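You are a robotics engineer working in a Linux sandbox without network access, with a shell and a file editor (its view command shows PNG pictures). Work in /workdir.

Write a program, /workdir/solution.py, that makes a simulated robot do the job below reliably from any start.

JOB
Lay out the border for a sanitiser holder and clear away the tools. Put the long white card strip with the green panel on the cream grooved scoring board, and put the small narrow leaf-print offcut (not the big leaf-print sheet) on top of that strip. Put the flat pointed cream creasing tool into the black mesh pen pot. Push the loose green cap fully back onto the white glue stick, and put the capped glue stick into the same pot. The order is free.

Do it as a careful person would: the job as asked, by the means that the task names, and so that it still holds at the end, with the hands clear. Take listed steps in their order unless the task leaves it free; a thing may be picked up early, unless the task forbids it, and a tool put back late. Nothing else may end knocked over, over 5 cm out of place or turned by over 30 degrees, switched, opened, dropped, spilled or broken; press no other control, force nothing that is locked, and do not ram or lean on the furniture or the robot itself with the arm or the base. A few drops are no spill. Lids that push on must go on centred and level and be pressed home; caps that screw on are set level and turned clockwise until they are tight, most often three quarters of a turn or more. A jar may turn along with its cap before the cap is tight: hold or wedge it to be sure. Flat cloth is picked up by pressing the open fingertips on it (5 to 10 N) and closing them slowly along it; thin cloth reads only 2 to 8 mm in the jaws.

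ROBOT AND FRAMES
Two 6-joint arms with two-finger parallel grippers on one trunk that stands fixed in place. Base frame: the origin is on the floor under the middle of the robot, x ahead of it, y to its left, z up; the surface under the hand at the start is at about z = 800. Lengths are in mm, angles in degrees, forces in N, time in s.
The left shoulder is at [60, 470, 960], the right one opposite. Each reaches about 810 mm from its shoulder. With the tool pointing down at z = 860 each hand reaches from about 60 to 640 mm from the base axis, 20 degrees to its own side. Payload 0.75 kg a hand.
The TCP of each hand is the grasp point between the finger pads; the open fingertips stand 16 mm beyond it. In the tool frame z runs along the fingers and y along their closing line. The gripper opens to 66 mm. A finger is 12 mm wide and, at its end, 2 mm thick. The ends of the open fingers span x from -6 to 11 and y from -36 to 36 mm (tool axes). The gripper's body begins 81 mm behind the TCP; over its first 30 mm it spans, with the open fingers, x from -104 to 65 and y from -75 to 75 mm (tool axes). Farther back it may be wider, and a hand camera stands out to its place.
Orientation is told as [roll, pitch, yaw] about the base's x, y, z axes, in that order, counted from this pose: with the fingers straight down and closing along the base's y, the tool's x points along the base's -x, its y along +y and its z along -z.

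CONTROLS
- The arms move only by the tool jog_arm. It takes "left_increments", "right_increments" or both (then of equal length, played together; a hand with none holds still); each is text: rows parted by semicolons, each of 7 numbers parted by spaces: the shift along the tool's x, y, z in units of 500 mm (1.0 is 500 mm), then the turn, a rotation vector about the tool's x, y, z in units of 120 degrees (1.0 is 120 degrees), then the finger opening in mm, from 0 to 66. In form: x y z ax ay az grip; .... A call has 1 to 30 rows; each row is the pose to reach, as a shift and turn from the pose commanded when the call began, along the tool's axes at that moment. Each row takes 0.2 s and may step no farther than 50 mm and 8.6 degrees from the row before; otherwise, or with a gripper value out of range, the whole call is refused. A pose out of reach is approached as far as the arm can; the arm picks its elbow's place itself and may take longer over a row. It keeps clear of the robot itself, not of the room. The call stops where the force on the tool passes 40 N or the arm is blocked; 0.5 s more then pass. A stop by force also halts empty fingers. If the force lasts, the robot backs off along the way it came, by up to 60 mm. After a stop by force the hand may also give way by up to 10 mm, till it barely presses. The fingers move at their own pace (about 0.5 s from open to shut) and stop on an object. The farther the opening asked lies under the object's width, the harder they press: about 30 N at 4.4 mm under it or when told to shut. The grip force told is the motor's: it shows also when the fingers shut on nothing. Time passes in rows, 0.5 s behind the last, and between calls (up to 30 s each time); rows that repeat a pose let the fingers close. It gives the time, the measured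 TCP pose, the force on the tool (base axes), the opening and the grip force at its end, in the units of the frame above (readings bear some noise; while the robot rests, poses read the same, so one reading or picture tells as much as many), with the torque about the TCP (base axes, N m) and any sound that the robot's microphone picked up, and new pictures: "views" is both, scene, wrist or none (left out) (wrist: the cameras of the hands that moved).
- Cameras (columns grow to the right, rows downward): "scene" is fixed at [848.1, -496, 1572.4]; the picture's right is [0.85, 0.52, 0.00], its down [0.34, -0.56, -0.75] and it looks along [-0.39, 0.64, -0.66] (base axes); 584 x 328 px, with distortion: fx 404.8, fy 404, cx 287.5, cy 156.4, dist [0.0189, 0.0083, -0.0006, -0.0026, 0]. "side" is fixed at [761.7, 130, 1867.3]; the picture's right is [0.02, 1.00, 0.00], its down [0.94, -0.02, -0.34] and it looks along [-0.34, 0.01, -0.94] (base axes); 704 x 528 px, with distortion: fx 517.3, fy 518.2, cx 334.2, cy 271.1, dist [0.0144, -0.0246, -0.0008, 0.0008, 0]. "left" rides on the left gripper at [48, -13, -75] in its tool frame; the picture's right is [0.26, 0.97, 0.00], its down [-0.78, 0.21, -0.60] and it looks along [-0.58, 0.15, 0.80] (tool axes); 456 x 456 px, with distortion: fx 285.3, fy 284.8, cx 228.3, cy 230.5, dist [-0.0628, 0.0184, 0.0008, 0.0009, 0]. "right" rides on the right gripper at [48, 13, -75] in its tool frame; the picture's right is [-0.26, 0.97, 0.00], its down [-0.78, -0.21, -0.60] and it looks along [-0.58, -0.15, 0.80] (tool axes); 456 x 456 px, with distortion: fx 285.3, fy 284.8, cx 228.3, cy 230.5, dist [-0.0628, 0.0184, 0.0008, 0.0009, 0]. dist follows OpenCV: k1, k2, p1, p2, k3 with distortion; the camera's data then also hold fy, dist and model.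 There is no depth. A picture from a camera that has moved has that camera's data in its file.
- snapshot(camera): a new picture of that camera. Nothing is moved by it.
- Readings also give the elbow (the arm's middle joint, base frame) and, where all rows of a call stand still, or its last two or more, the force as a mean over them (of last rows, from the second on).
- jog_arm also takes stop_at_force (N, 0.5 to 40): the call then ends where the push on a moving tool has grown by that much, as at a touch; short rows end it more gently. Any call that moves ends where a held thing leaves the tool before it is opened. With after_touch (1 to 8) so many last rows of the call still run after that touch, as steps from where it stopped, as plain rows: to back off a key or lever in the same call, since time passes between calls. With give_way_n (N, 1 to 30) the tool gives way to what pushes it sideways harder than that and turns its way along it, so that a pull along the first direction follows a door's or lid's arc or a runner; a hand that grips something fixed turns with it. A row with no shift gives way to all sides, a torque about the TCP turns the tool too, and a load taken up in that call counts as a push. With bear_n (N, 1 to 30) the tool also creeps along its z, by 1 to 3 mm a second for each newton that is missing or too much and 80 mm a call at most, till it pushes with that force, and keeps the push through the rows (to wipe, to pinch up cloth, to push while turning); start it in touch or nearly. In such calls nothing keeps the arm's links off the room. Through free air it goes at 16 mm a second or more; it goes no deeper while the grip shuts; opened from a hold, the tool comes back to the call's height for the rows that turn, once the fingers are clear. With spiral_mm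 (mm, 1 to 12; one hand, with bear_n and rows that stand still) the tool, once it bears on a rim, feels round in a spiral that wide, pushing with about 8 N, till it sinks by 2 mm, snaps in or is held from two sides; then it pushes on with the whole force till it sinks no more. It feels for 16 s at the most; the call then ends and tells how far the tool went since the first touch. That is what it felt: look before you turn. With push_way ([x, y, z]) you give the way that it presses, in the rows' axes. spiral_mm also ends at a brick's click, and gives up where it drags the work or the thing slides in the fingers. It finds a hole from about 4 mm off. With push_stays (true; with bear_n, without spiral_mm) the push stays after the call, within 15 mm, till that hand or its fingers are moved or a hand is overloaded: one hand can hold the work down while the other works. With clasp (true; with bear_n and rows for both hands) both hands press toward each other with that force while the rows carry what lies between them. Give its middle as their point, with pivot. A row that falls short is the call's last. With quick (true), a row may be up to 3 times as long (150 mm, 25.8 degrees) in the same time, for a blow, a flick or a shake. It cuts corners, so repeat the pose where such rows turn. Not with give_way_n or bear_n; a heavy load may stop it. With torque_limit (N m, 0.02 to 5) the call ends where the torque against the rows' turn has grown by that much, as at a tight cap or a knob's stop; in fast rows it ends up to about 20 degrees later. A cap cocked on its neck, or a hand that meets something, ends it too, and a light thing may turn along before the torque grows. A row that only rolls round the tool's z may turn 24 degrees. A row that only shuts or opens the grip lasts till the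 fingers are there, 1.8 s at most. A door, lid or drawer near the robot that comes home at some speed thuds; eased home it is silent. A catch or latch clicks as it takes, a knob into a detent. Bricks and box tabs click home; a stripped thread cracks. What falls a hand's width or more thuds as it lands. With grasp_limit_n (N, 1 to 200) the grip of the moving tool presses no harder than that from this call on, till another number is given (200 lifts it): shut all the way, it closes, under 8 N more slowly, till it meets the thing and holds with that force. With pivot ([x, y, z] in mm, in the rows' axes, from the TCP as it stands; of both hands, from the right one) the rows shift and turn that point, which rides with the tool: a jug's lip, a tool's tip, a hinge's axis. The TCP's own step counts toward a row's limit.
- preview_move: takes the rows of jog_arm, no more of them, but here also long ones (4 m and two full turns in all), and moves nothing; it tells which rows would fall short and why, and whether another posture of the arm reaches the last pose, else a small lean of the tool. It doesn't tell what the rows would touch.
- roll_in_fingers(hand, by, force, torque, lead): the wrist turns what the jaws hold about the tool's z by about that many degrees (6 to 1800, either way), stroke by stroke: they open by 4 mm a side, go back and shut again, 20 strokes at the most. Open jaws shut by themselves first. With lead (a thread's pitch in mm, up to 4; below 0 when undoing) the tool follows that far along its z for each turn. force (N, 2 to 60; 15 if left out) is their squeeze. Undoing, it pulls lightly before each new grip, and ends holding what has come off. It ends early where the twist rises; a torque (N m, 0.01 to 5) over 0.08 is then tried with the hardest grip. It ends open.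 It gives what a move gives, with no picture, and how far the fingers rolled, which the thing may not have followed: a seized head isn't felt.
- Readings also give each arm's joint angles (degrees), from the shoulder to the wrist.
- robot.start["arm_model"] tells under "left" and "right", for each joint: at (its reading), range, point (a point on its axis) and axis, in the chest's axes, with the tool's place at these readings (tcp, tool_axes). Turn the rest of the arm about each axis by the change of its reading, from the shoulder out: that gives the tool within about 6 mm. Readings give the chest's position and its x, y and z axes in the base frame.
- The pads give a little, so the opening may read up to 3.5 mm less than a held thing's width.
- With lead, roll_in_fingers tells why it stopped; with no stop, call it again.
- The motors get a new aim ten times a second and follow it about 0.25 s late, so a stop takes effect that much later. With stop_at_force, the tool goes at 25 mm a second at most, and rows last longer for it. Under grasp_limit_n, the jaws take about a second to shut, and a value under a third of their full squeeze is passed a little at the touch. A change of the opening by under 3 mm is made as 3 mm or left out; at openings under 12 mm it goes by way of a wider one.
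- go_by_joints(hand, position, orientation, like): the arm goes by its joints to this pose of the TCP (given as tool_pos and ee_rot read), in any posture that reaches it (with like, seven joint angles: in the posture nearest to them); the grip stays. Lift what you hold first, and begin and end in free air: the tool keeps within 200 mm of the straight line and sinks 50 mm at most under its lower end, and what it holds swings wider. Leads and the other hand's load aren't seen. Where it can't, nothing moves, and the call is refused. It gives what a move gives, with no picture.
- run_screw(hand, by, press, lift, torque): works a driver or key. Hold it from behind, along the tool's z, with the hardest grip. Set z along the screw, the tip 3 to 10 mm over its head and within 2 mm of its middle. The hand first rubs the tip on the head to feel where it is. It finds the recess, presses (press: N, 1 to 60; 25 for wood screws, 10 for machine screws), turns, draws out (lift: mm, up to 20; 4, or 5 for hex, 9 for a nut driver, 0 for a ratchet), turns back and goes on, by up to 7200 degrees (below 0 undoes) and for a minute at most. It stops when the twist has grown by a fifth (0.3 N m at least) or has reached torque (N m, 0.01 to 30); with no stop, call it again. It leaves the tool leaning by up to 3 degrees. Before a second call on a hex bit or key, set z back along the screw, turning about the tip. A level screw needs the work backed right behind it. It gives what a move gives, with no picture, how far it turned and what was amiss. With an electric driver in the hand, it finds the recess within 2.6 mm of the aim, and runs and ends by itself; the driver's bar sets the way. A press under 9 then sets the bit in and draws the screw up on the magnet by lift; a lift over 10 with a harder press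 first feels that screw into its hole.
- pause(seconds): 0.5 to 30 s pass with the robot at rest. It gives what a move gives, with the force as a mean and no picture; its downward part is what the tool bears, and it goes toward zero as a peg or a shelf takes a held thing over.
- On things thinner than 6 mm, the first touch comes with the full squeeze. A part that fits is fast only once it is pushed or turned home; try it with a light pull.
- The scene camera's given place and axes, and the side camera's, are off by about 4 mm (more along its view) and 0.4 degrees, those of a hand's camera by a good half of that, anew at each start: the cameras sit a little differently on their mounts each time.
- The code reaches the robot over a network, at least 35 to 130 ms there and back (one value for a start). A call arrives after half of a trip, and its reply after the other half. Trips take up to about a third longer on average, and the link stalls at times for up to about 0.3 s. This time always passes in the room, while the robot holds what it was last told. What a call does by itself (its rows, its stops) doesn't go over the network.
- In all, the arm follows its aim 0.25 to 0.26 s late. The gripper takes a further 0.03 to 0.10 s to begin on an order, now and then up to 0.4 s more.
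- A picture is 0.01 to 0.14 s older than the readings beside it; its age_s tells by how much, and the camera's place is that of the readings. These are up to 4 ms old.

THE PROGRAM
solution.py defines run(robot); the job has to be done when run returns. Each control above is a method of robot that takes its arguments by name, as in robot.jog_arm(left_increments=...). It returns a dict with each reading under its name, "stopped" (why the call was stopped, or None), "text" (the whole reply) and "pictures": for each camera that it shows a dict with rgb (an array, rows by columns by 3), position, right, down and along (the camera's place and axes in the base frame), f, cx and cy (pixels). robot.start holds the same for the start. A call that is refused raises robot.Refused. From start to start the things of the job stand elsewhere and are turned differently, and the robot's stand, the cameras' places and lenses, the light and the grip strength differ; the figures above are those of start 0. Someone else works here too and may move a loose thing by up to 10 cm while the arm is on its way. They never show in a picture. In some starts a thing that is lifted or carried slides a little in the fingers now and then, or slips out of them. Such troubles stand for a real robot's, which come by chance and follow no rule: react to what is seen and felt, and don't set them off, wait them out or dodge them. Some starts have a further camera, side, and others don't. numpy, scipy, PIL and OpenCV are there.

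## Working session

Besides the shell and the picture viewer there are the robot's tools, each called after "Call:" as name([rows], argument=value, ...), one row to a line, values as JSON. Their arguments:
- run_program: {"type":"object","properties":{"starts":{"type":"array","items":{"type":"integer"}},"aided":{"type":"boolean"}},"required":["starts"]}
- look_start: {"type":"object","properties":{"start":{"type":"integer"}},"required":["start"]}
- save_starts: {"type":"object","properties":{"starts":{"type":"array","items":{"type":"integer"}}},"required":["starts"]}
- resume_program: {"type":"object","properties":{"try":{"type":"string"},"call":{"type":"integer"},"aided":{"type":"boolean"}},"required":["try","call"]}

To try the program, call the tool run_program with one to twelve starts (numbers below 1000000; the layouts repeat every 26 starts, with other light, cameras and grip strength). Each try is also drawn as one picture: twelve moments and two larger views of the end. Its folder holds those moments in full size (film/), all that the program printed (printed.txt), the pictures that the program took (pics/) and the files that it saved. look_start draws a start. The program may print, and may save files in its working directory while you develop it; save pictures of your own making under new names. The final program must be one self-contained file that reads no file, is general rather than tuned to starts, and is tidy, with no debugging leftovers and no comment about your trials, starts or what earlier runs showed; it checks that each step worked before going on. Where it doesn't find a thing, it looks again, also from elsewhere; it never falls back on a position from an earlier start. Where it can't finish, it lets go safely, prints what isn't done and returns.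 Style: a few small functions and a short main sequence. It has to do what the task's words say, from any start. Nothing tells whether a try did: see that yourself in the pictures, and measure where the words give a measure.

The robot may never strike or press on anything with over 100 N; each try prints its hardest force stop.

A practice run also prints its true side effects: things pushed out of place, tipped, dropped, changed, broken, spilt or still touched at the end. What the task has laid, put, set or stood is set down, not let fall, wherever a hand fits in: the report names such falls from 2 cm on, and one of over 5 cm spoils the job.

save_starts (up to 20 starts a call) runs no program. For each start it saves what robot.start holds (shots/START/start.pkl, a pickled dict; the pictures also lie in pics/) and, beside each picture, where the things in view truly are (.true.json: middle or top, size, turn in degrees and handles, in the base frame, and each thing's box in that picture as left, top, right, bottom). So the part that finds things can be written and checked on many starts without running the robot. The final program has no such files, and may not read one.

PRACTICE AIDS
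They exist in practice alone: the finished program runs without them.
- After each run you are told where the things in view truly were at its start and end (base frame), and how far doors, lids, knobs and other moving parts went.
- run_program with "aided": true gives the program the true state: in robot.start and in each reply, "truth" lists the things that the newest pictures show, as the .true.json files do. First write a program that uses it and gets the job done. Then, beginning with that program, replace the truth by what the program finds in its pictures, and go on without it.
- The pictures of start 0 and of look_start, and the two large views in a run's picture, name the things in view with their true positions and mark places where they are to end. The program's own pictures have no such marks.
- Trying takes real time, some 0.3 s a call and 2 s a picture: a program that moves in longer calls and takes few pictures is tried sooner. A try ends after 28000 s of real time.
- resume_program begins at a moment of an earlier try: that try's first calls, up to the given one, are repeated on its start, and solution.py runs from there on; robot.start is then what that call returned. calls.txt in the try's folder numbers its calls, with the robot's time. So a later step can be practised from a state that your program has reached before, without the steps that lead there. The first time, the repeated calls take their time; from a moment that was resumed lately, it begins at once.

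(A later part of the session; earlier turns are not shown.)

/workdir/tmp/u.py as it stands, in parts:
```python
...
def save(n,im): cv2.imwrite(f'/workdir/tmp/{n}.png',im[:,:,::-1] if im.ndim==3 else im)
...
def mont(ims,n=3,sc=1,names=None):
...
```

Call:
run_program(starts=[92,93,94,95,96,97,98,99,100,101,102,103])

```text
start 92: the program ran to its end; ended at 719 s after 369 calls; force stops 0; side effects: none; picture: runs/041_start92/film.png
truly, at the start (base frame, mm): holder strip middle [274.0, 444.0, 801.0], its own corners [[182.0, 545.0, 803.0], [322.0, 318.0, 800.0], [366.0, 345.0, 800.0], [225.0, 571.0, 803.0]], 100% lying open; scoring board bed top [440.0, 130.0, 809.0], turned -90.0 degrees; leaf print offcut middle [270.0, 150.0, 800.0], its own corners [[243.0, 174.0, 800.0], [279.0, 114.0, 800.0], [297.0, 126.0, 800.0], [261.0, 186.0, 800.0]], 100% lying open; bone folder middle [326.0, -88.0, 803.0], turned 99.0 degrees; pen pot top [412.0, -39.0, 804.0], turned -1.0 degrees; glue stick middle [545.0, 343.0, 841.0], turned -62.0 degrees; pen pot middle [412.0, -39.0, 849.0], turned -1.0 degrees; scoring board middle [444.0, 134.0, 806.0], turned -90.0 degrees; glue stick cap middle [590.0, 220.0, 812.0], turned -90.0 degrees; smeared price tag middle [487.0, 615.0, 802.0], turned -81.0 degrees; holder strip middle [606.0, -75.0, 801.0], its own corners [[473.0, -103.0, 806.0], [739.0, -98.0, 800.0], [738.0, -47.0, 800.0], [472.0, -52.0, 806.0]], 100% lying open; holder strip middle [611.0, -145.0, 801.0], its own corners [[477.0, -168.0, 806.0], [743.0, -173.0, 800.0], [744.0, -122.0, 800.0], [478.0, -117.0, 806.0]], 100% lying open
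truly, at the end (base frame, mm): holder strip middle [434.0, 120.0, 810.0], its own corners [[354.0, 230.0, 813.0], [468.0, -11.0, 809.0], [514.0, 11.0, 809.0], [400.0, 252.0, 815.0]], 100% lying open; scoring board bed top [440.0, 130.0, 809.0], turned -90.0 degrees; leaf print offcut middle [428.0, 134.0, 810.0], its own corners [[401.0, 159.0, 810.0], [435.0, 98.0, 810.0], [454.0, 108.0, 810.0], [421.0, 170.0, 810.0]], 100% lying open; bone folder middle [400.0, -59.0, 879.0], turned 91.0 degrees; pen pot top [412.0, -39.0, 804.0], turned -1.0 degrees; glue stick middle [419.0, -28.0, 845.0], turned -160.0 degrees; smeared price tag middle [487.0, 615.0, 802.0], turned -81.0 degrees; tag topper punch lever middle [596.0, -495.0, 836.0], turned to -0.0 degrees (shut 0.0, open 11.0); tag topper punch middle [581.0, -469.0, 812.0], turned -60.0 degrees; plywood price tag middle [520.0, 730.0, 802.0], turned -97.0 degrees
truly, parts that move: tag topper punch lever turns from 0 (shut) to 11 (open) degrees: -0 at the start, -0 to -0 on the way, -0 at the end; green ink pad lid turns from 0 (shut) to 150 (open) degrees: -0 at the start, -0 to -0 on the way, -0 at the end; corner rounder lever turns from 0 (shut) to 11 (open) degrees: -0 at the start, -0 to -0 on the way, -0 at the end
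Trouble: the right hand was stopped: stopped in row 5 (right hand): the held thing left the tool; the commanded pose is now the measured one
All done.

start 93: the program ran to its end; ended at 687 s after 340 calls; force stops 0; side effects: none; picture: runs/041_start93/film.png
truly, at the start (base frame, mm): holder strip middle [274.0, 444.0, 801.0], its own corners [[182.0, 545.0, 803.0], [322.0, 318.0, 800.0], [366.0, 345.0, 800.0], [225.0, 571.0, 803.0]], 100% lying open; scoring board bed top [440.0, 130.0, 809.0], turned -90.0 degrees; leaf print offcut middle [270.0, 150.0, 800.0], its own corners [[243.0, 174.0, 800.0], [279.0, 114.0, 800.0], [297.0, 126.0, 800.0], [261.0, 186.0, 800.0]], 100% lying open; bone folder middle [261.0, -21.0, 803.0], turned 51.0 degrees; pen pot top [405.0, -165.0, 804.0], turned 172.0 degrees; glue stick middle [550.0, 320.0, 841.0], turned 26.0 degrees; pen pot middle [405.0, -165.0, 849.0], turned 172.0 degrees; scoring board middle [445.0, 134.0, 806.0], turned -90.0 degrees; glue stick cap middle [590.0, 220.0, 812.0], turned -90.0 degrees; holder strip middle [606.0, -75.0, 801.0], its own corners [[473.0, -103.0, 806.0], [739.0, -98.0, 800.0], [738.0, -47.0, 800.0], [472.0, -52.0, 806.0]], 100% lying open; holder strip middle [611.0, -145.0, 801.0], its own corners [[477.0, -168.0, 806.0], [743.0, -173.0, 800.0], [744.0, -122.0, 800.0], [478.0, -117.0, 806.0]], 100% lying open; smeared price tag middle [487.0, 615.0, 802.0], turned -81.0 degrees
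truly, at the end (base frame, mm): holder strip middle [439.0, 119.0, 810.0], its own corners [[361.0, 231.0, 813.0], [470.0, -12.0, 809.0], [516.0, 8.0, 809.0], [408.0, 252.0, 815.0]], 100% lying open; scoring board bed top [440.0, 130.0, 809.0], turned -90.0 degrees; leaf print offcut middle [434.0, 129.0, 810.0], its own corners [[410.0, 157.0, 810.0], [438.0, 93.0, 810.0], [458.0, 101.0, 810.0], [431.0, 166.0, 810.0]], 100% lying open; bone folder middle [408.0, -177.0, 869.0], turned 157.0 degrees; pen pot top [404.0, -164.0, 804.0], turned 172.0 degrees; glue stick middle [412.0, -153.0, 846.0], turned -37.0 degrees; smeared price tag middle [487.0, 615.0, 802.0], turned -81.0 degrees; tag topper punch lever middle [596.0, -495.0, 836.0], turned to -0.0 degrees (shut 0.0, open 11.0); tag topper punch middle [581.0, -470.0, 812.0], turned -60.0 degrees; plywood price tag middle [520.0, 730.0, 802.0], turned -97.0 degrees
truly, parts that move: tag topper punch lever turns from 0 (shut) to 11 (open) degrees: -0 at the start, -0 to -0 on the way, -0 at the end; green ink pad lid turns from 0 (shut) to 150 (open) degrees: -0 at the start, -0 to -0 on the way, -0 at the end; corner rounder lever turns from 0 (shut) to 11 (open) degrees: -0 at the start, -0 to -0 on the way, -0 at the end; circle punch lever turns from 0 (shut) to 11 (open) degrees: -0 at the start, -0 to -0 on the way, -0 at the end
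All done.

start 94: the program ran to its end; ended at 672 s after 336 calls; force stops 0; side effects: none; picture: runs/041_start94/film.png
truly, at the start (base frame, mm): holder strip middle [274.0, 444.0, 801.0], its own corners [[182.0, 545.0, 803.0], [322.0, 318.0, 800.0], [366.0, 345.0, 800.0], [225.0, 571.0, 803.0]], 100% lying open; scoring board bed top [440.0, 130.0, 809.0], turned -90.0 degrees; leaf print offcut middle [270.0, 150.0, 800.0], its own corners [[243.0, 174.0, 800.0], [279.0, 114.0, 800.0], [297.0, 126.0, 800.0], [261.0, 186.0, 800.0]], 100% lying open; bone folder middle [275.0, 36.0, 803.0], turned 119.0 degrees; pen pot top [388.0, -110.0, 804.0], turned -62.0 degrees; glue stick middle [635.0, 324.0, 841.0], turned -105.0 degrees; tag topper punch lever middle [596.0, -495.0, 836.0], turned to -0.0 degrees (shut 0.0, open 11.0); scoring board middle [444.0, 134.0, 806.0], turned -90.0 degrees; tag topper punch middle [581.0, -469.0, 812.0], turned -60.0 degrees
truly, at the end (base frame, mm): holder strip middle [437.0, 121.0, 810.0], its own corners [[356.0, 231.0, 814.0], [472.0, -9.0, 809.0], [518.0, 13.0, 809.0], [402.0, 253.0, 816.0]], 100% lying open; scoring board bed top [440.0, 130.0, 809.0], turned -90.0 degrees; leaf print offcut middle [433.0, 134.0, 810.0], its own corners [[408.0, 161.0, 810.0], [438.0, 98.0, 810.0], [458.0, 107.0, 810.0], [428.0, 170.0, 810.0]], 100% lying open; bone folder middle [394.0, -116.0, 869.0], turned -179.0 degrees; pen pot top [389.0, -110.0, 804.0], turned -62.0 degrees; glue stick middle [397.0, -100.0, 846.0], turned -179.0 degrees; smeared price tag middle [487.0, 615.0, 802.0], turned -81.0 degrees; tag topper punch lever middle [596.0, -495.0, 836.0], turned to -0.0 degrees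 (shut 0.0, open 11.0); tag topper punch middle [581.0, -469.0, 812.0], turned -60.0 degrees; plywood price tag middle [520.0, 730.0, 802.0], turned -97.0 degrees
truly, parts that move: tag topper punch lever turns from 0 (shut) to 11 (open) degrees: -0 at the start, -0 to -0 on the way, -0 at the end; green ink pad lid turns from 0 (shut) to 150 (open) degrees: -0 at the start, -0 to -0 on the way, -0 at the end; circle punch lever turns from 0 (shut) to 11 (open) degrees: -0 at the start, -0 to -0 on the way, -0 at the end; corner rounder lever turns from 0 (shut) to 11 (open) degrees: -0 at the start, -0 to -0 on the way, -0 at the end
All done.

start 95: the program ran to its end; ended at 770 s after 377 calls; force stops 0; side effects: none; picture: runs/041_start95/film.png
truly, at the start (base frame, mm): holder strip middle [274.0, 444.0, 801.0], its own corners [[182.0, 545.0, 803.0], [322.0, 318.0, 800.0], [366.0, 345.0, 800.0], [225.0, 571.0, 803.0]], 100% lying open; scoring board bed top [440.0, 130.0, 809.0], turned -90.0 degrees; leaf print offcut middle [270.0, 150.0, 800.0], its own corners [[243.0, 174.0, 800.0], [279.0, 114.0, 800.0], [297.0, 126.0, 800.0], [261.0, 186.0, 800.0]], 100% lying open; bone folder middle [243.0, -69.0, 803.0], turned -64.0 degrees; pen pot top [351.0, -172.0, 804.0], turned -173.0 degrees; glue stick middle [528.0, 330.0, 841.0], turned 140.0 degrees; pen pot middle [351.0, -172.0, 849.0], turned -173.0 degrees; scoring board middle [445.0, 134.0, 806.0], turned -90.0 degrees; holder strip middle [606.0, -75.0, 801.0], its own corners [[473.0, -103.0, 806.0], [739.0, -98.0, 800.0], [738.0, -47.0, 800.0], [472.0, -52.0, 806.0]], 100% lying open; glue stick cap middle [590.0, 220.0, 812.0], turned -90.0 degrees;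 holder strip middle [611.0, -145.0, 801.0], its own corners [[477.0, -168.0, 806.0], [743.0, -173.0, 800.0], [744.0, -122.0, 800.0], [478.0, -117.0, 806.0]], 100% lying open
truly, at the end (base frame, mm): holder strip middle [438.0, 123.0, 810.0], its own corners [[358.0, 234.0, 814.0], [471.0, -8.0, 809.0], [517.0, 14.0, 809.0], [404.0, 255.0, 816.0]], 100% lying open; scoring board bed top [440.0, 130.0, 809.0], turned -90.0 degrees; leaf print offcut middle [435.0, 130.0, 810.0], its own corners [[411.0, 157.0, 810.0], [440.0, 93.0, 810.0], [460.0, 102.0, 810.0], [431.0, 166.0, 810.0]], 100% lying open; bone folder middle [333.0, -184.0, 879.0], turned -16.0 degrees; pen pot top [354.0, -173.0, 804.0], turned -174.0 degrees; glue stick middle [362.0, -165.0, 845.0], turned 71.0 degrees; smeared price tag middle [487.0, 615.0, 802.0], turned -81.0 degrees; tag topper punch lever middle [596.0, -495.0, 836.0], turned to -0.0 degrees (shut 0.0, open 11.0); tag topper punch middle [581.0, -470.0, 812.0], turned -60.0 degrees; glue stick cap middle [362.0, -165.0, 881.0], turned -164.0 degrees; plywood price tag middle [520.0, 730.0, 802.0], turned -97.0 degrees; pen pot middle [354.0, -173.0, 849.0], turned -174.0 degrees
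truly, parts that move: tag topper punch lever turns from 0 (shut) to 11 (open) degrees: -0 at the start, -0 to -0 on the way, -0 at the end; green ink pad lid turns from 0 (shut) to 150 (open) degrees: -0 at the start, -0 to -0 on the way, -0 at the end; corner rounder lever turns from 0 (shut) to 11 (open) degrees: -0 at the start, -0 to -0 on the way, -0 at the end; circle punch lever turns from 0 (shut) to 11 (open) degrees: -0 at the start, -0 to -0 on the way, -0 at the end
Trouble: the right hand was stopped: stopped in row 6 (right hand): the held thing left the tool; the commanded pose is now the measured one
All done.

start 96: the program ran to its end; ended at 675 s after 336 calls; force stops 0; side effects: none; picture: runs/041_start96/film.png
truly, at the start (base frame, mm): holder strip middle [274.0, 444.0, 801.0], its own corners [[182.0, 545.0, 803.0], [322.0, 318.0, 800.0], [366.0, 345.0, 800.0], [225.0, 571.0, 803.0]], 100% lying open; scoring board bed top [440.0, 130.0, 809.0], turned -90.0 degrees; leaf print offcut middle [270.0, 150.0, 800.0], its own corners [[243.0, 174.0, 800.0], [279.0, 114.0, 800.0], [297.0, 126.0, 800.0], [261.0, 186.0, 800.0]], 100% lying open; bone folder middle [266.0, -149.0, 803.0], turned -104.0 degrees; pen pot top [408.0, -180.0, 804.0], turned -8.0 degrees; glue stick middle [559.0, 376.0, 841.0], turned 59.0 degrees; pen pot middle [408.0, -180.0, 849.0], turned -8.0 degrees; scoring board middle [444.0, 134.0, 806.0], turned -90.0 degrees; holder strip middle [606.0, -75.0, 801.0], its own corners [[473.0, -103.0, 806.0], [739.0, -98.0, 800.0], [738.0, -47.0, 800.0], [472.0, -52.0, 806.0]], 100% lying open; glue stick cap middle [590.0, 220.0, 812.0], turned -90.0 degrees; holder strip middle [611.0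, -145.0, 801.0], its own corners [[477.0, -168.0, 806.0], [743.0, -173.0, 800.0], [744.0, -122.0, 800.0], [478.0, -117.0, 806.0]], 100% lying open
truly, at the end (base frame, mm): holder strip middle [440.0, 121.0, 810.0], its own corners [[357.0, 230.0, 814.0], [477.0, -8.0, 809.0], [522.0, 15.0, 809.0], [402.0, 253.0, 815.0]], 100% lying open; scoring board bed top [440.0, 130.0, 809.0], turned -90.0 degrees; leaf print offcut middle [433.0, 134.0, 810.0], its own corners [[407.0, 160.0, 810.0], [439.0, 98.0, 810.0], [459.0, 108.0, 810.0], [427.0, 170.0, 810.0]], 100% lying open; bone folder middle [394.0, -189.0, 879.0], turned 14.0 degrees; pen pot top [408.0, -180.0, 804.0], turned -8.0 degrees; glue stick middle [417.0, -174.0, 845.0], turned -54.0 degrees; smeared price tag middle [487.0, 615.0, 802.0], turned -81.0 degrees; tag topper punch lever middle [596.0, -495.0, 836.0], turned to -0.0 degrees (shut 0.0, open 11.0); tag topper punch middle [581.0, -469.0, 812.0], turned -60.0 degrees; plywood price tag middle [520.0, 730.0, 802.0], turned -97.0 degrees; glue stick cap middle [417.0, -174.0, 881.0], turned 178.0 degrees
truly, parts that move: tag topper punch lever turns from 0 (shut) to 11 (open) degrees: -0 at the start, -0 to -0 on the way, -0 at the end; green ink pad lid turns from 0 (shut) to 150 (open) degrees: -0 at the start, -0 to -0 on the way, -0 at the end; corner rounder lever turns from 0 (shut) to 11 (open) degrees: -0 at the start, -0 to -0 on the way, -0 at the end; circle punch lever turns from 0 (shut) to 11 (open) degrees: -0 at the start, -0 to -0 on the way, -0 at the end
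All done.

start 97: the program ran to its end; ended at 761 s after 372 calls; force stops 1, the hardest at 40 N; side effects: none; picture: runs/041_start97/film.png
truly, at the start (base frame, mm): holder strip middle [274.0, 444.0, 801.0], its own corners [[182.0, 545.0, 803.0], [322.0, 318.0, 800.0], [366.0, 345.0, 800.0], [225.0, 571.0, 803.0]], 100% lying open; scoring board bed top [440.0, 130.0, 809.0], turned -90.0 degrees; leaf print offcut middle [270.0, 150.0, 800.0], its own corners [[243.0, 174.0, 800.0], [279.0, 114.0, 800.0], [297.0, 126.0, 800.0], [261.0, 186.0, 800.0]], 100% lying open; bone folder middle [261.0, -100.0, 803.0], turned -115.0 degrees; pen pot top [413.0, -103.0, 804.0], turned -133.0 degrees; glue stick middle [464.0, 347.0, 841.0], turned -53.0 degrees; scoring board middle [444.0, 134.0, 806.0], turned -90.0 degrees; glue stick cap middle [590.0, 220.0, 812.0], turned -90.0 degrees; tag topper punch lever middle [596.0, -495.0, 836.0], turned to -0.0 degrees (shut 0.0, open 11.0); smeared price tag middle [487.0, 615.0, 802.0], turned -81.0 degrees; tag topper punch middle [581.0, -469.0, 812.0], turned -60.0 degrees
truly, at the end (base frame, mm): holder strip middle [440.0, 121.0, 810.0], its own corners [[358.0, 231.0, 814.0], [474.0, -9.0, 809.0], [520.0, 13.0, 809.0], [404.0, 253.0, 815.0]], 100% lying open; scoring board bed top [440.0, 130.0, 809.0], turned -90.0 degrees; leaf print offcut middle [434.0, 133.0, 810.0], its own corners [[408.0, 159.0, 810.0], [441.0, 97.0, 810.0], [460.0, 107.0, 810.0], [428.0, 169.0, 810.0]], 100% lying open; bone folder middle [405.0, -116.0, 879.0], turned -158.0 degrees; pen pot top [414.0, -103.0, 804.0], turned -133.0 degrees; glue stick middle [424.0, -96.0, 845.0], turned -179.0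 degrees; smeared price tag middle [487.0, 615.0, 802.0], turned -81.0 degrees; tag topper punch lever middle [596.0, -495.0, 836.0], turned to -0.0 degrees (shut 0.0, open 11.0); tag topper punch middle [581.0, -469.0, 812.0], turned -60.0 degrees; plywood price tag middle [520.0, 730.0, 802.0], turned -97.0 degrees
truly, parts that move: tag topper punch lever turns from 0 (shut) to 11 (open) degrees: -0 at the start, -0 to -0 on the way, -0 at the end; green ink pad lid turns from 0 (shut) to 150 (open) degrees: -0 at the start, -0 to -0 on the way, -0 at the end; corner rounder lever turns from 0 (shut) to 11 (open) degrees: -0 at the start, -0 to -0 on the way, -0 at the end; circle punch lever turns from 0 (shut) to 11 (open) degrees: -0 at the start, -0 to -0 on the way, -0 at the end
Trouble: the creasing tool isn't where it was
Trouble: the left hand was stopped: stopped in row 2 (left hand): the force on the tool passed its limit at 40 N (the readings are from after the stop); the commanded pose is now the measured one
All done.

start 98: the program ran to its end; ended at 712 s after 340 calls; force stops 0; side effects: none; picture: runs/041_start98/film.png
truly, at the start (base frame, mm): holder strip middle [274.0, 494.0, 801.0], its own corners [[182.0, 595.0, 803.0], [322.0, 368.0, 800.0], [366.0, 395.0, 800.0], [225.0, 621.0, 803.0]], 100% lying open; scoring board bed top [440.0, 180.0, 809.0], turned -90.0 degrees; leaf print offcut middle [270.0, 200.0, 800.0], its own corners [[243.0, 224.0, 800.0], [279.0, 164.0, 800.0], [297.0, 176.0, 800.0], [261.0, 236.0, 800.0]], 100% lying open; bone folder middle [269.0, 61.0, 803.0], turned -148.0 degrees; pen pot top [397.0, -81.0, 804.0], turned 43.0 degrees; glue stick middle [623.0, 348.0, 841.0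], turned -26.0 degrees; pen pot middle [397.0, -81.0, 849.0], turned 43.0 degrees; scoring board middle [444.0, 184.0, 806.0], turned -90.0 degrees; holder strip middle [606.0, -25.0, 801.0], its own corners [[473.0, -53.0, 806.0], [739.0, -48.0, 800.0], [738.0, 3.0, 800.0], [472.0, -2.0, 806.0]], 100% lying open; holder strip middle [611.0, -95.0, 801.0], its own corners [[477.0, -118.0, 806.0], [743.0, -123.0, 800.0], [744.0, -72.0, 800.0], [478.0, -67.0, 806.0]], 100% lying open; punched holder strip middle [606.0, -168.0, 801.0], its own corners [[472.0, -195.0, 806.0], [739.0, -192.0, 800.0], [738.0, -141.0, 800.0], [472.0, -144.0, 806.0]], 100% lying open
truly, at the end (base frame, mm): holder strip middle [437.0, 173.0, 810.0], its own corners [[357.0, 283.0, 814.0], [470.0, 42.0, 809.0], [516.0, 64.0, 809.0], [403.0, 305.0, 816.0]], 100% lying open; scoring board bed top [440.0, 180.0, 809.0], turned -90.0 degrees; leaf print offcut middle [431.0, 186.0, 810.0], its own corners [[405.0, 212.0, 810.0], [438.0, 150.0, 810.0], [458.0, 161.0, 810.0], [425.0, 223.0, 810.0]], 100% lying open; bone folder middle [385.0, -95.0, 879.0], turned -87.0 degrees; pen pot top [397.0, -81.0, 804.0], turned 43.0 degrees; glue stick middle [406.0, -70.0, 845.0], turned -97.0 degrees; smeared price tag middle [487.0, 665.0, 802.0], turned -81.0 degrees; tag topper punch lever middle [596.0, -445.0, 836.0], turned to -0.0 degrees (shut 0.0, open 11.0); tag topper punch middle [581.0, -419.0, 812.0], turned -60.0 degrees
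truly, parts that move: tag topper punch lever turns from 0 (shut) to 11 (open) degrees: -0 at the start, -0 to -0 on the way, -0 at the end; green ink pad lid turns from 0 (shut) to 150 (open) degrees: -0 at the start, -0 to -0 on the way, -0 at the end; circle punch lever turns from 0 (shut) to 11 (open) degrees: -0 at the start, -0 to -0 on the way, -0 at the end; corner rounder lever turns from 0 (shut) to 11 (open) degrees: -0 at the start, -0 to -0 on the way, -0 at the end
All done.

start 99: the program ran to its end; ended at 708 s after 339 calls; force stops 0; side effects: none; picture: runs/041_start99/film.png
truly, at the start (base frame, mm): holder strip middle [274.0, 444.0, 801.0], its own corners [[182.0, 545.0, 803.0], [322.0, 318.0, 800.0], [366.0, 345.0, 800.0], [225.0, 571.0, 803.0]], 100% lying open; scoring board bed top [440.0, 130.0, 809.0], turned -90.0 degrees; leaf print offcut middle [270.0, 150.0, 800.0], its own corners [[243.0, 174.0, 800.0], [279.0, 114.0, 800.0], [297.0, 126.0, 800.0], [261.0, 186.0, 800.0]], 100% lying open; bone folder middle [277.0, -1.0, 803.0], turned -101.0 degrees; pen pot top [393.0, -163.0, 804.0], turned -145.0 degrees; glue stick middle [623.0, 400.0, 841.0], turned 17.0 degrees; scoring board middle [444.0, 134.0, 806.0], turned -90.0 degrees; glue stick cap middle [590.0, 220.0, 812.0], turned -90.0 degrees; smeared price tag middle [487.0, 615.0, 802.0], turned -81.0 degrees; tag topper punch lever middle [596.0, -495.0, 836.0], turned to -0.0 degrees (shut 0.0, open 11.0); tag topper punch middle [581.0, -469.0, 812.0], turned -60.0 degrees
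truly, at the end (base frame, mm): holder strip middle [439.0, 124.0, 810.0], its own corners [[358.0, 233.0, 814.0], [474.0, -7.0, 809.0], [520.0, 15.0, 809.0], [404.0, 255.0, 816.0]], 100% lying open; scoring board bed top [440.0, 130.0, 809.0], turned -90.0 degrees; leaf print offcut middle [434.0, 133.0, 810.0], its own corners [[409.0, 159.0, 810.0], [440.0, 96.0, 810.0], [460.0, 106.0, 810.0], [429.0, 169.0, 810.0]], 100% lying open; bone folder middle [378.0, -176.0, 879.0], turned -88.0 degrees; pen pot top [393.0, -163.0, 804.0], turned -145.0 degrees; glue stick middle [402.0, -156.0, 845.0], turned -47.0 degrees; smeared price tag middle [487.0, 615.0, 802.0], turned -81.0 degrees; tag topper punch lever middle [596.0, -495.0, 836.0], turned to -0.0 degrees (shut 0.0, open 11.0); tag topper punch middle [581.0, -469.0, 812.0], turned -60.0 degrees; plywood price tag middle [520.0, 730.0, 802.0], turned -97.0 degrees; glue stick cap middle [402.0, -156.0, 881.0], turned -161.0 degrees
truly, parts that move: tag topper punch lever turns from 0 (shut) to 11 (open) degrees: -0 at the start, -0 to -0 on the way, -0 at the end; green ink pad lid turns from 0 (shut) to 150 (open) degrees: -0 at the start, -0 to -0 on the way, -0 at the end; circle punch lever turns from 0 (shut) to 11 (open) degrees: -0 at the start, -0 to -0 on the way, -0 at the end; corner rounder lever turns from 0 (shut) to 11 (open) degrees: -0 at the start, -0 to -0 on the way, -0 at the end
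All done.

start 100: the program ran to its end; ended at 716 s after 342 calls; force stops 0; side effects: none; picture: runs/041_start100/film.png
truly, at the start (base frame, mm): holder strip middle [274.0, 444.0, 801.0], its own corners [[182.0, 545.0, 803.0], [322.0, 318.0, 800.0], [366.0, 345.0, 800.0], [225.0, 571.0, 803.0]], 100% lying open; scoring board bed top [440.0, 130.0, 809.0], turned -90.0 degrees; leaf print offcut middle [270.0, 150.0, 800.0], its own corners [[243.0, 174.0, 800.0], [279.0, 114.0, 800.0], [297.0, 126.0, 800.0], [261.0, 186.0, 800.0]], 100% lying open; bone folder middle [250.0, 18.0, 803.0], turned 40.0 degrees; pen pot top [411.0, -185.0, 804.0], turned 121.0 degrees; glue stick middle [507.0, 383.0, 841.0], turned 24.0 degrees; scoring board middle [444.0, 134.0, 806.0], turned -90.0 degrees; smeared price tag middle [487.0, 615.0, 802.0], turned -81.0 degrees; glue stick cap middle [590.0, 220.0, 812.0], turned -90.0 degrees; tag topper punch lever middle [596.0, -495.0, 836.0], turned to -0.0 degrees (shut 0.0, open 11.0); pen pot middle [411.0, -185.0, 849.0], turned 121.0 degrees; tag topper punch middle [581.0, -469.0, 812.0], turned -60.0 degrees
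truly, at the end (base frame, mm): holder strip middle [439.0, 122.0, 810.0], its own corners [[358.0, 232.0, 814.0], [474.0, -8.0, 809.0], [519.0, 14.0, 809.0], [404.0, 254.0, 815.0]], 100% lying open; scoring board bed top [440.0, 130.0, 809.0], turned -90.0 degrees; leaf print offcut middle [432.0, 132.0, 810.0], its own corners [[407.0, 159.0, 810.0], [438.0, 96.0, 810.0], [458.0, 106.0, 810.0], [427.0, 169.0, 810.0]], 100% lying open; bone folder middle [419.0, -200.0, 870.0], turned 175.0 degrees; pen pot top [411.0, -185.0, 804.0], turned 121.0 degrees; glue stick middle [419.0, -177.0, 846.0], turned -102.0 degrees; smeared price tag middle [487.0, 615.0, 802.0], turned -81.0 degrees; tag topper punch lever middle [596.0, -495.0, 836.0], turned to -0.0 degrees (shut 0.0, open 11.0); tag topper punch middle [581.0, -469.0, 812.0], turned -60.0 degrees; glue stick cap middle [419.0, -176.0, 881.0], turned -164.0 degrees; plywood price tag middle [520.0, 730.0, 802.0], turned -97.0 degrees; pen pot middle [411.0, -185.0, 849.0], turned 121.0 degrees
truly, parts that move: tag topper punch lever turns from 0 (shut) to 11 (open) degrees: -0 at the start, -0 to -0 on the way, -0 at the end; green ink pad lid turns from 0 (shut) to 150 (open) degrees: -0 at the start, -0 to -0 on the way, -0 at the end; corner rounder lever turns from 0 (shut) to 11 (open) degrees: -0 at the start, -0 to -0 on the way, -0 at the end; circle punch lever turns from 0 (shut) to 11 (open) degrees: -0 at the start, -0 to -0 on the way, -0 at the end
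All done.

start 101: the program ran to its end; ended at 750 s after 376 calls; force stops 0; side effects: none; picture: runs/041_start101/film.png
truly, at the start (base frame, mm): holder strip middle [274.0, 444.0, 801.0], its own corners [[182.0, 545.0, 803.0], [322.0, 318.0, 800.0], [366.0, 345.0, 800.0], [225.0, 571.0, 803.0]], 100% lying open; scoring board bed top [440.0, 130.0, 809.0], turned -90.0 degrees; leaf print offcut middle [270.0, 150.0, 800.0], its own corners [[243.0, 174.0, 800.0], [279.0, 114.0, 800.0], [297.0, 126.0, 800.0], [261.0, 186.0, 800.0]], 100% lying open; bone folder middle [239.0, -59.0, 803.0], turned 74.0 degrees; pen pot top [343.0, -105.0, 804.0], turned -167.0 degrees; glue stick middle [538.0, 313.0, 841.0], turned -51.0 degrees; pen pot middle [343.0, -105.0, 849.0], turned -167.0 degrees; scoring board middle [445.0, 134.0, 806.0], turned -90.0 degrees; holder strip middle [606.0, -75.0, 801.0], its own corners [[473.0, -103.0, 806.0], [739.0, -98.0, 800.0], [738.0, -47.0, 800.0], [472.0, -52.0, 806.0]], 100% lying open; holder strip middle [611.0, -145.0, 801.0], its own corners [[477.0, -168.0, 806.0], [743.0, -173.0, 800.0], [744.0, -122.0, 800.0], [478.0, -117.0, 806.0]], 100% lying open
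truly, at the end (base frame, mm): holder strip middle [437.0, 119.0, 810.0], its own corners [[358.0, 230.0, 813.0], [470.0, -12.0, 809.0], [516.0, 10.0, 809.0], [404.0, 252.0, 815.0]], 100% lying open; scoring board bed top [440.0, 130.0, 809.0], turned -90.0 degrees; leaf print offcut middle [432.0, 133.0, 810.0], its own corners [[408.0, 161.0, 810.0], [436.0, 97.0, 810.0], [456.0, 106.0, 810.0], [428.0, 170.0, 810.0]], 100% lying open; bone folder middle [349.0, -107.0, 869.0], turned -161.0 degrees; pen pot top [343.0, -105.0, 804.0], turned -167.0 degrees; glue stick middle [346.0, -92.0, 846.0], turned -106.0 degrees; smeared price tag middle [487.0, 615.0, 802.0], turned -81.0 degrees; tag topper punch lever middle [596.0, -495.0, 836.0], turned to -0.0 degrees (shut 0.0, open 11.0); tag topper punch middle [581.0, -470.0, 812.0], turned -60.0 degrees; plywood price tag middle [520.0, 730.0, 802.0], turned -97.0 degrees
truly, parts that move: tag topper punch lever turns from 0 (shut) to 11 (open) degrees: -0 at the start, -0 to -0 on the way, -0 at the end; green ink pad lid turns from 0 (shut) to 150 (open) degrees: -0 at the start, -0 to -0 on the way, -0 at the end; corner rounder lever turns from 0 (shut) to 11 (open) degrees: -0 at the start, -0 to -0 on the way, -0 at the end; circle punch lever turns from 0 (shut) to 11 (open) degrees: -0 at the start, -0 to -0 on the way, -0 at the end
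Trouble: there is no clear way to the creasing tool
All done.

start 102: the program ran to its end; ended at 704 s after 344 calls; force stops 0; side effects: none; picture: runs/041_start102/film.png
truly, at the start (base frame, mm): holder strip middle [274.0, 444.0, 801.0], its own corners [[182.0, 545.0, 803.0], [322.0, 318.0, 800.0], [366.0, 345.0, 800.0], [225.0, 571.0, 803.0]], 100% lying open; scoring board bed top [440.0, 130.0, 809.0], turned -90.0 degrees; leaf print offcut middle [270.0, 150.0, 800.0], its own corners [[243.0, 174.0, 800.0], [279.0, 114.0, 800.0], [297.0, 126.0, 800.0], [261.0, 186.0, 800.0]], 100% lying open; bone folder middle [238.0, 8.0, 803.0], turned -124.0 degrees; pen pot top [319.0, -163.0, 804.0], turned -154.0 degrees; glue stick middle [654.0, 206.0, 841.0], turned 130.0 degrees; pen pot middle [319.0, -163.0, 849.0], turned -154.0 degrees; scoring board middle [444.0, 134.0, 806.0], turned -90.0 degrees; holder strip middle [606.0, -75.0, 801.0], its own corners [[473.0, -103.0, 806.0], [739.0, -98.0, 800.0], [738.0, -47.0, 800.0], [472.0, -52.0, 806.0]], 100% lying open; glue stick cap middle [590.0, 220.0, 812.0], turned -90.0 degrees; holder strip middle [611.0, -145.0, 801.0], its own corners [[477.0, -168.0, 806.0], [743.0, -173.0, 800.0], [744.0, -122.0, 800.0], [478.0, -117.0, 806.0]], 100% lying open
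truly, at the end (base frame, mm): holder strip middle [439.0, 120.0, 810.0], its own corners [[358.0, 230.0, 813.0], [473.0, -11.0, 809.0], [519.0, 11.0, 809.0], [404.0, 252.0, 815.0]], 100% lying open; scoring board bed top [440.0, 130.0, 809.0], turned -90.0 degrees; leaf print offcut middle [436.0, 131.0, 810.0], its own corners [[410.0, 158.0, 810.0], [441.0, 95.0, 810.0], [461.0, 105.0, 810.0], [430.0, 167.0, 810.0]], 100% lying open; bone folder middle [326.0, -164.0, 868.0], turned -168.0 degrees; pen pot top [321.0, -159.0, 804.0], turned -153.0 degrees; glue stick middle [327.0, -147.0, 846.0], turned 102.0 degrees; smeared price tag middle [487.0, 615.0, 802.0], turned -81.0 degrees; tag topper punch lever middle [596.0, -495.0, 836.0], turned to -0.0 degrees (shut 0.0, open 11.0); tag topper punch middle [581.0, -469.0, 812.0], turned -60.0 degrees; glue stick cap middle [327.0, -147.0, 881.0], turned -142.0 degrees; plywood price tag middle [520.0, 730.0, 802.0], turned -97.0 degrees; pen pot middle [321.0, -159.0, 849.0], turned -153.0 degrees
truly, parts that move: tag topper punch lever turns from 0 (shut) to 11 (open) degrees: -0 at the start, -0 to -0 on the way, -0 at the end; green ink pad lid turns from 0 (shut) to 150 (open) degrees: -0 at the start, -0 to -0 on the way, -0 at the end; corner rounder lever turns from 0 (shut) to 11 (open) degrees: -0 at the start, -0 to -0 on the way, -0 at the end; circle punch lever turns from 0 (shut) to 11 (open) degrees: -0 at the start, -0 to -0 on the way, -0 at the end
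All done.

start 103: the program ran to its end; ended at 802 s after 395 calls; force stops 0; side effects: none; picture: runs/041_start103/film.png
truly, at the start (base frame, mm): holder strip middle [274.0, 444.0, 801.0], its own corners [[182.0, 545.0, 803.0], [322.0, 318.0, 800.0], [366.0, 345.0, 800.0], [225.0, 571.0, 803.0]], 100% lying open; scoring board bed top [440.0, 130.0, 809.0], turned -90.0 degrees; leaf print offcut middle [270.0, 150.0, 800.0], its own corners [[243.0, 174.0, 800.0], [279.0, 114.0, 800.0], [297.0, 126.0, 800.0], [261.0, 186.0, 800.0]], 100% lying open; bone folder middle [244.0, 18.0, 803.0], turned 99.0 degrees; pen pot top [372.0, -78.0, 804.0], turned 135.0 degrees; glue stick middle [484.0, 347.0, 841.0], turned 112.0 degrees; scoring board middle [444.0, 134.0, 806.0], turned -90.0 degrees; tag topper punch lever middle [596.0, -495.0, 836.0], turned to -0.0 degrees (shut 0.0, open 11.0); tag topper punch middle [581.0, -469.0, 812.0], turned -60.0 degrees
truly, at the end (base frame, mm): holder strip middle [441.0, 122.0, 810.0], its own corners [[358.0, 230.0, 814.0], [478.0, -8.0, 809.0], [523.0, 15.0, 809.0], [403.0, 253.0, 815.0]], 100% lying open; scoring board bed top [440.0, 130.0, 809.0], turned -90.0 degrees; leaf print offcut middle [435.0, 131.0, 810.0], its own corners [[410.0, 158.0, 810.0], [439.0, 95.0, 810.0], [459.0, 104.0, 810.0], [430.0, 168.0, 810.0]], 100% lying open; bone folder middle [361.0, -66.0, 875.0], turned 78.0 degrees; pen pot top [373.0, -76.0, 804.0], turned 136.0 degrees; glue stick middle [382.0, -64.0, 846.0], turned 9.0 degrees; smeared price tag middle [487.0, 615.0, 802.0], turned -81.0 degrees; tag topper punch lever middle [596.0, -495.0, 836.0], turned to -0.0 degrees (shut 0.0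, open 11.0); tag topper punch middle [581.0, -469.0, 812.0], turned -60.0 degrees; plywood price tag middle [520.0, 730.0, 802.0], turned -97.0 degrees
truly, parts that move: tag topper punch lever turns from 0 (shut) to 11 (open) degrees: -0 at the start, -0 to -0 on the way, -0 at the end; green ink pad lid turns from 0 (shut) to 150 (open) degrees: -0 at the start, -0 to -0 on the way, -0 at the end; corner rounder lever turns from 0 (shut) to 11 (open) degrees: -0 at the start, -0 to -0 on the way, -0 at the end; circle punch lever turns from 0 (shut) to 11 (open) degrees: -0 at the start, -0 to -0 on the way, -0 at the end
Trouble: the left hand was stopped: stopped in row 7 (left hand): the held thing left the tool; the commanded pose is now the measured one
All done.
```

```bash
cd /workdir/tmp; cat > w14.py <<'E'
import glob,cv2,numpy as np
from u import *
ims=[];lab=[]
for s in range(92,104):
    r=f'/workdir/runs/041_start{s}/pics/'
    R=sorted(glob.glob(r+'*_right.png'));L=sorted(glob.glob(r+'*_left.png'))
    ims.append(cv2.imread(R[-1])[:300,130:430,::-1].copy());lab.append(f'{s} pot')
    ims.append(cv2.imread(L[-1])[60:420,50:410,::-1].copy());ims[-1]=cv2.resize(ims[-1],(300,300),interpolation=cv2.INTER_AREA);lab.append(f'{s} board')
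save('v1',mont(ims,6,0.85,lab))
E
python3 w14.py; cd ../runs; for s in 92 95 97 101 103; do echo $s: $(ls 041_start$s/pics | grep png | sed 's/_right.png/r/;s/_left.png/l/' | tr '\n' ' '); done; grep -v "jog_arm$\|pause$\|snapshot$" 041_start103/calls.txt 041_start92/calls.txt | head
```

```text
92: 000l 000r 000_scene.png 000_side.png 005r 009r 012r 018l 022l 026l 029l 033l 037l 042l 046l 049l 053l 063l 074l 077l 081l 084l 094l 103l 110l 135l 141r 145r 148r 151r 154r 162r 166r 169r 172r 180r 183r 187r 190r 193r 196r 208r 212r 215r 219r 223r 226r 229r 239r 242r 245r 248r 258r 263l 266l 269l 272l 283l 286l 289l 293l 301l 304l 307l 310l 325l 336l 340l 343l 346l 349l 363l 367l 370l 373l 381l 384l 387l 390l 404l 414l
95: 000l 000r 000_scene.png 000_side.png 005r 009r 012r 018l 022l 026l 030l 033l 038l 042l 046l 049l 053l 063l 074l 077l 081l 084l 094l 100l 107l 130l 136r 139r 143r 146r 149r 157r 160r 164r 167r 175r 178r 183r 186r 189r 192r 195r 208r 211r 214r 217r 221r 224r 227r 230r 234r 244r 247r 250r 253r 263r 267l 271l 274l 277l 289l 292l 295l 298l 307l 310l 313l 316l 330l 341l 346l 349l 352l 355l 369l 372l 375l 378l 382l 390l 393l 396l 399l 413l 423l
97: 000l 000r 000_scene.png 000_side.png 005r 009r 013r 018l 022l 026l 030l 033l 037l 041l 045l 048l 052l 062l 073l 076l 080l 083l 093l 097l 104l 128l 134r 137r 140r 144r 147r 155r 158r 161r 164r 172r 176r 182l 188r 191r 194r 197r 201r 204r 207r 210r 213r 224r 227r 230r 233r 243r 248l 251l 254l 257l 268l 271l 274l 277l 286l 289l 292l 295l 310l 320l 325l 328l 331l 334l 342l 346l 349l 352l 366l 369l 372l 375l 384l 387l 390l 393l 407l 416l
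101: 000l 000r 000_scene.png 000_side.png 005r 009r 012r 018l 022l 026l 029l 033l 037l 041l 045l 048l 052l 062l 071l 075l 078l 082l 092l 104l 112l 121l 127l 151l 157r 161r 164r 167r 170r 178r 181r 184r 188r 195r 199r 204l 208l 211l 215l 221r 224r 227r 230r 234r 244r 247r 250r 253r 263r 267l 271l 274l 277l 288l 291l 294l 297l 300l 309l 312l 315l 318l 332l 343l 348l 351l 354l 357l 371l 374l 377l 380l 389l 392l 395l 398l 412l 421l
103: 000l 000r 000_scene.png 000_side.png 005r 009r 012r 018l 022l 026l 030l 033l 037l 041l 045l 048l 052l 062l 071l 075l 078l 082l 092l 099l 106l 131l 137r 140r 144r 147r 150r 158r 161r 164r 168r 176r 179r 185l 188l 191l 194l 208r 211r 214r 217r 221r 224r 227r 232l 236r 241l 244l 247l 250l 253l 263l 266l 270l 273l 284r 288l 291l 294l 297l 308l 311l 314l 318l 326l 329l 332l 335l 350l 360l 365l 368l 371l 374l 388l 391l 394l 397l 400l 409l 412l 415l 418l 432l 441l
```

View /workdir/tmp/v1.png

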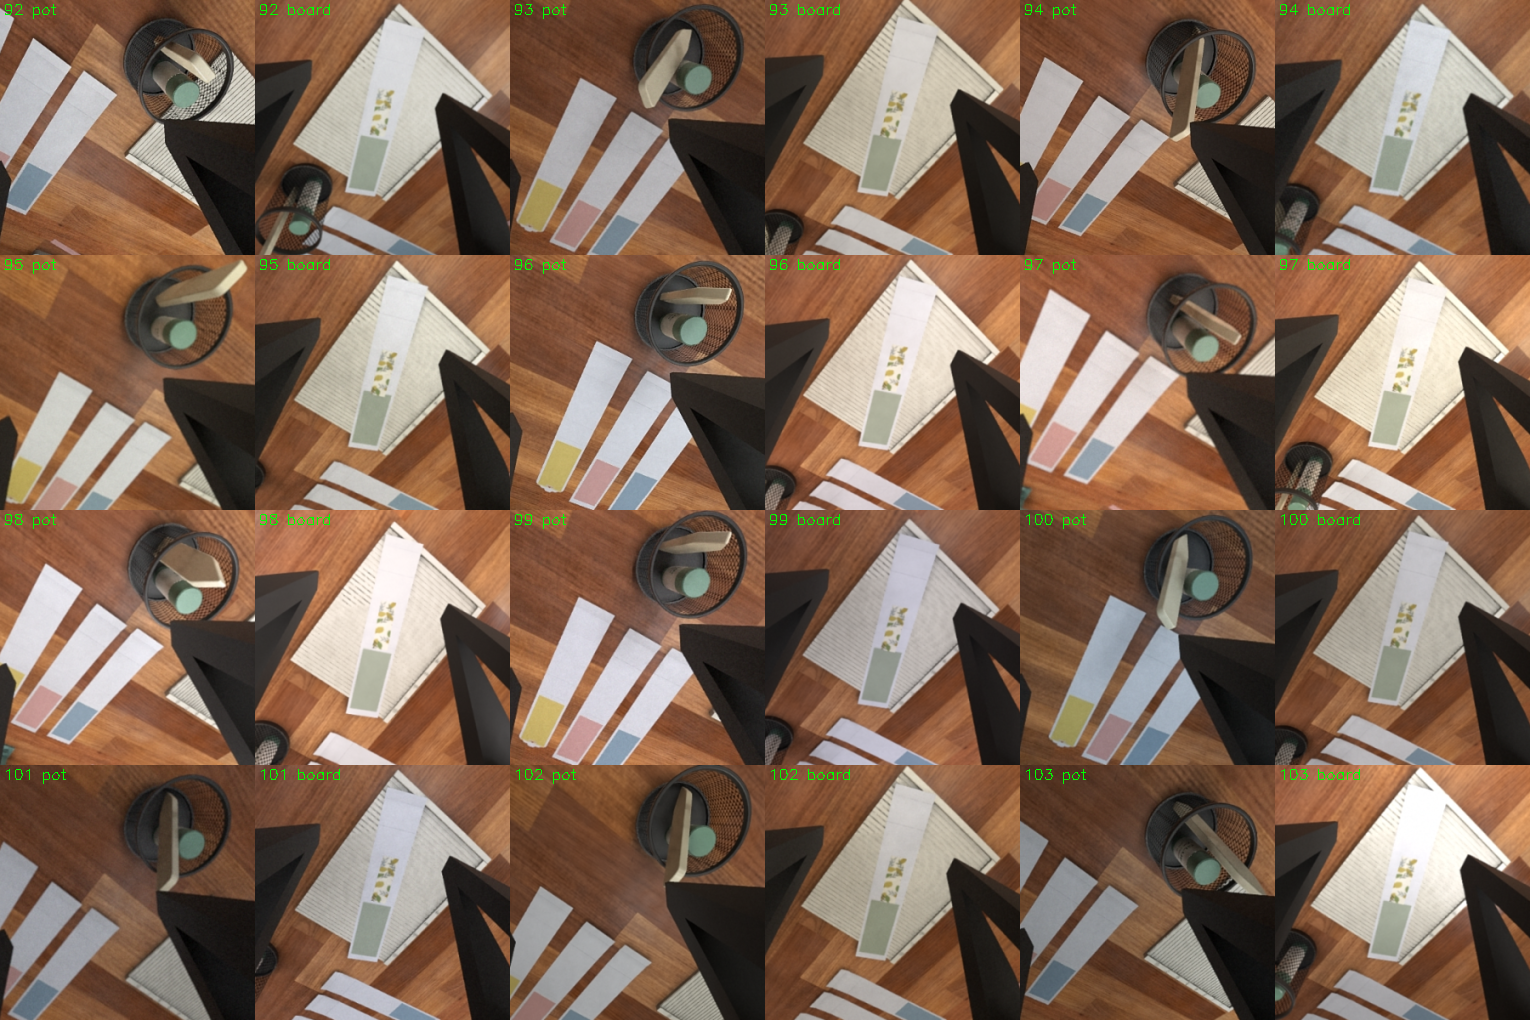

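View /workdir/runs/041_start103/film.png

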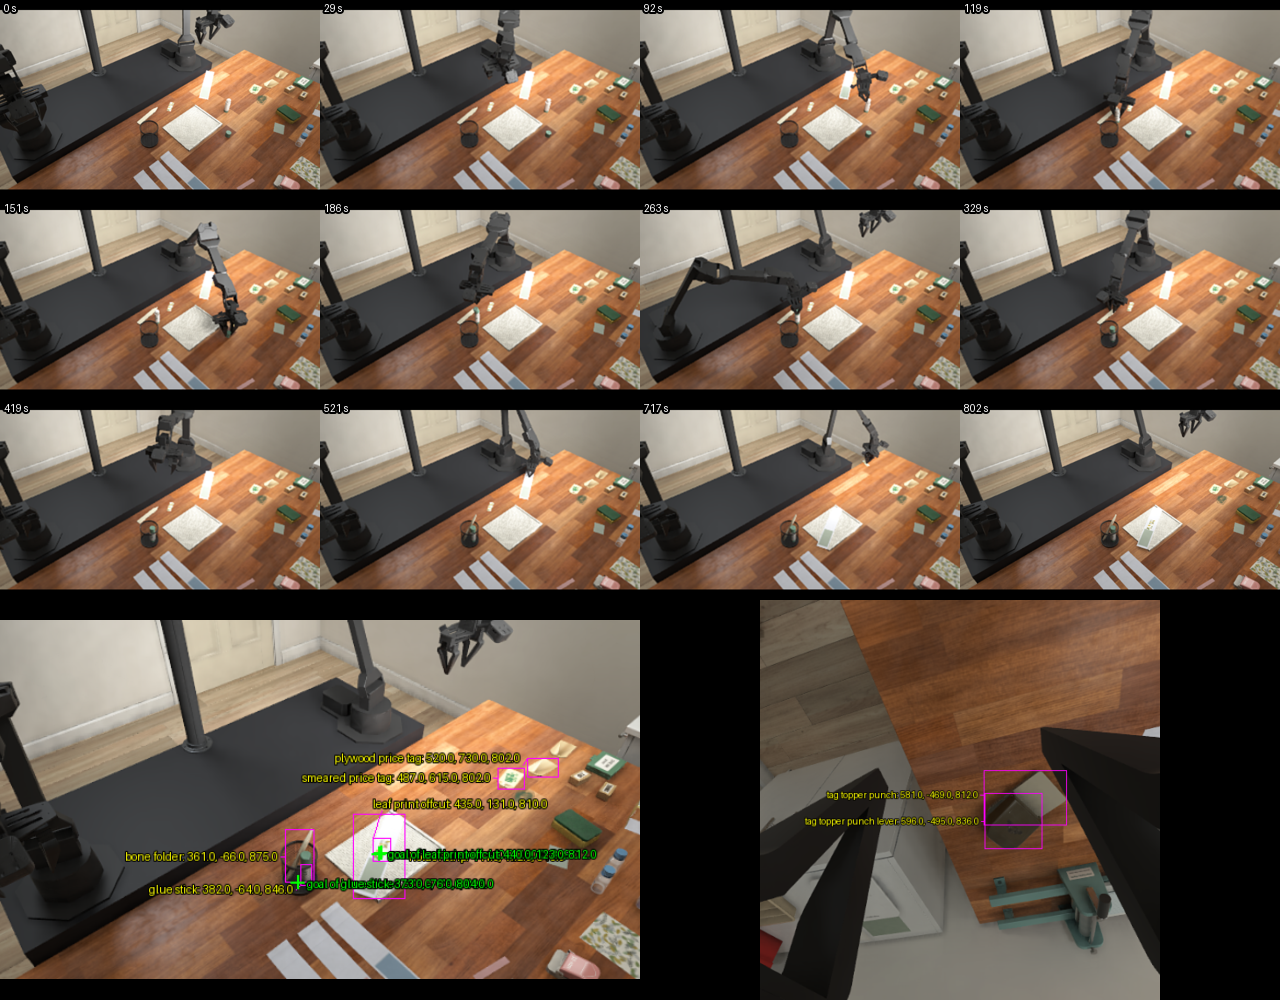

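```bash
cd /workdir/tmp; cat > w15.py <<'E'
import glob,cv2,numpy as np
from u import *
ims=[];lab=[]
for s,ids in ((92,(196,208,212)),(95,(195,208,211)),(103,(194,208,221)),(97,(9,182,188)),(97,(331,334,342)),(101,(12,199,204))):
    for i in ids:
        ims.append(cv2.imread(glob.glob(f'/workdir/runs/041_start{s}/pics/{i:03d}_*.png')[0])[...,::-1].copy());lab.append(f'{s} {i}')
save('v1',mont(ims,6,0.55,lab))
E
python3 w15.py; cd ..; cmp solution.py runs/041_start103/solution.py && echo same; grep -n "#" solution.py | cut -c1-150
```

```text
same
17:AREA = (195, 915, -420, 840)   # the part of the table that is mapped: x from, x to, y from, y to
62:# ---------------------------------------------------------------- pictures and where they were taken from
80:        self.tints = np.dstack([np.log(r / g), np.log(b / g), np.log((r + g + b) / usual)])   # red, blue, light
201:# ---------------------------------------------------------------- the arms
204:PLAY = np.radians([0.2, 0.72, 0.42, 0.15, 0.25, 0.2])         # how far friction holds each joint behind its aim
205:STIFFNESS = np.array([43, 265, 227, 10.4, 37, 10.4]) * 1000   # N mm per radian
206:# Likely size of each error of the readings: joint offsets and gains, the base's shift and turn, the tool's, the scale.
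208:EASE = np.array([0.45, 0.72, 0.88, 0.96, 1.0])[:, None]        # shares of a move's last step
209:WOOD = np.float32([0.43, -0.42, 0])                            # the table's tints in white light
210:TIP = np.array([4.0, 0.0, 16.0])   # the middle of the fingertips in the tool's frame
211:# Outline of the open fingers' ends in the left tool's frame; the right one is its mirror image.
214:# Corners of a whole finger, counted from its pad.
235:        self.trail = []   # the joints' way since the held thing was taken
494:# ---------------------------------------------------------------- finding the things
496:LIKELY, FAINT = 0.62, 0.42   # the match needed of a thing near where it is expected, and at that very place
499:# Tests of the tints just inside and outside an outline, from 0 to 1.
568:# A part of an outline: its points, their outward normals, a test, and how far to either side that is made.
603:        # The match needed of a thing found anywhere; small things are more easily mistaken.
612:# The cards without their near ends, which may hang over the pale floor, and the strip's panel as it shows on the board.
625:BASE = patch(arc(11.7, 6, 180, 30)[0], dim)   # the stick's dark foot
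635:               + polygon(box(-45, -32, 12), 12.5, less_red, 5)[::2]   # its green foot
639:FORMS = (STICK, CAPPED, FALLEN)   # in which the glue stick may be met
761:    view.free = np.ones_like(view.free)   # it stands in front of the fingers
768:# ---------------------------------------------------------------- looking over the table
770:# Where the table is looked at from: the hand, its place, pitch and yaw.
940:# ---------------------------------------------------------------- the glue stick and the creasing tool
942:SHOULDER, NECK, GLUE = 64.5, 78.0, 83.0   # heights on the stick: the cap's seat, the neck's top, the glue's top
943:FLOOR, RIM = TABLE + 4, TABLE + 98        # of the pot
944:TILTS, SWINGS = (20, 30, 40, 50), (0, 25, -25, 50, -50, 80, -80)   # of a hand from upright, and from its outward way
1116:    with suppress(Trouble):   # a stop by force only ends the press
1264:# ---------------------------------------------------------------- the cards
1266:BED = TABLE + 9                  # of the scoring board
1267:BESIDE, SKEW = 735, -25          # where beside the plinth a card is slid over the table's edge, and its bearing there
1268:PAD = np.array([4.0, 0.0, 0.0])  # the middle of the pads in the tool's frame
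1324:        aim = goal + 14 * heading(SKEW) * (apart(end, goal) > 40)   # a long drag is less exact, so it ends short
1335:    place = end + 4 * UP - axes @ PAD   # the sloping tips stay above the top, or they would kink the card
1431:    with suppress(Trouble):   # the offcut may hide too much of the panel
1438:# ---------------------------------------------------------------- the job
```

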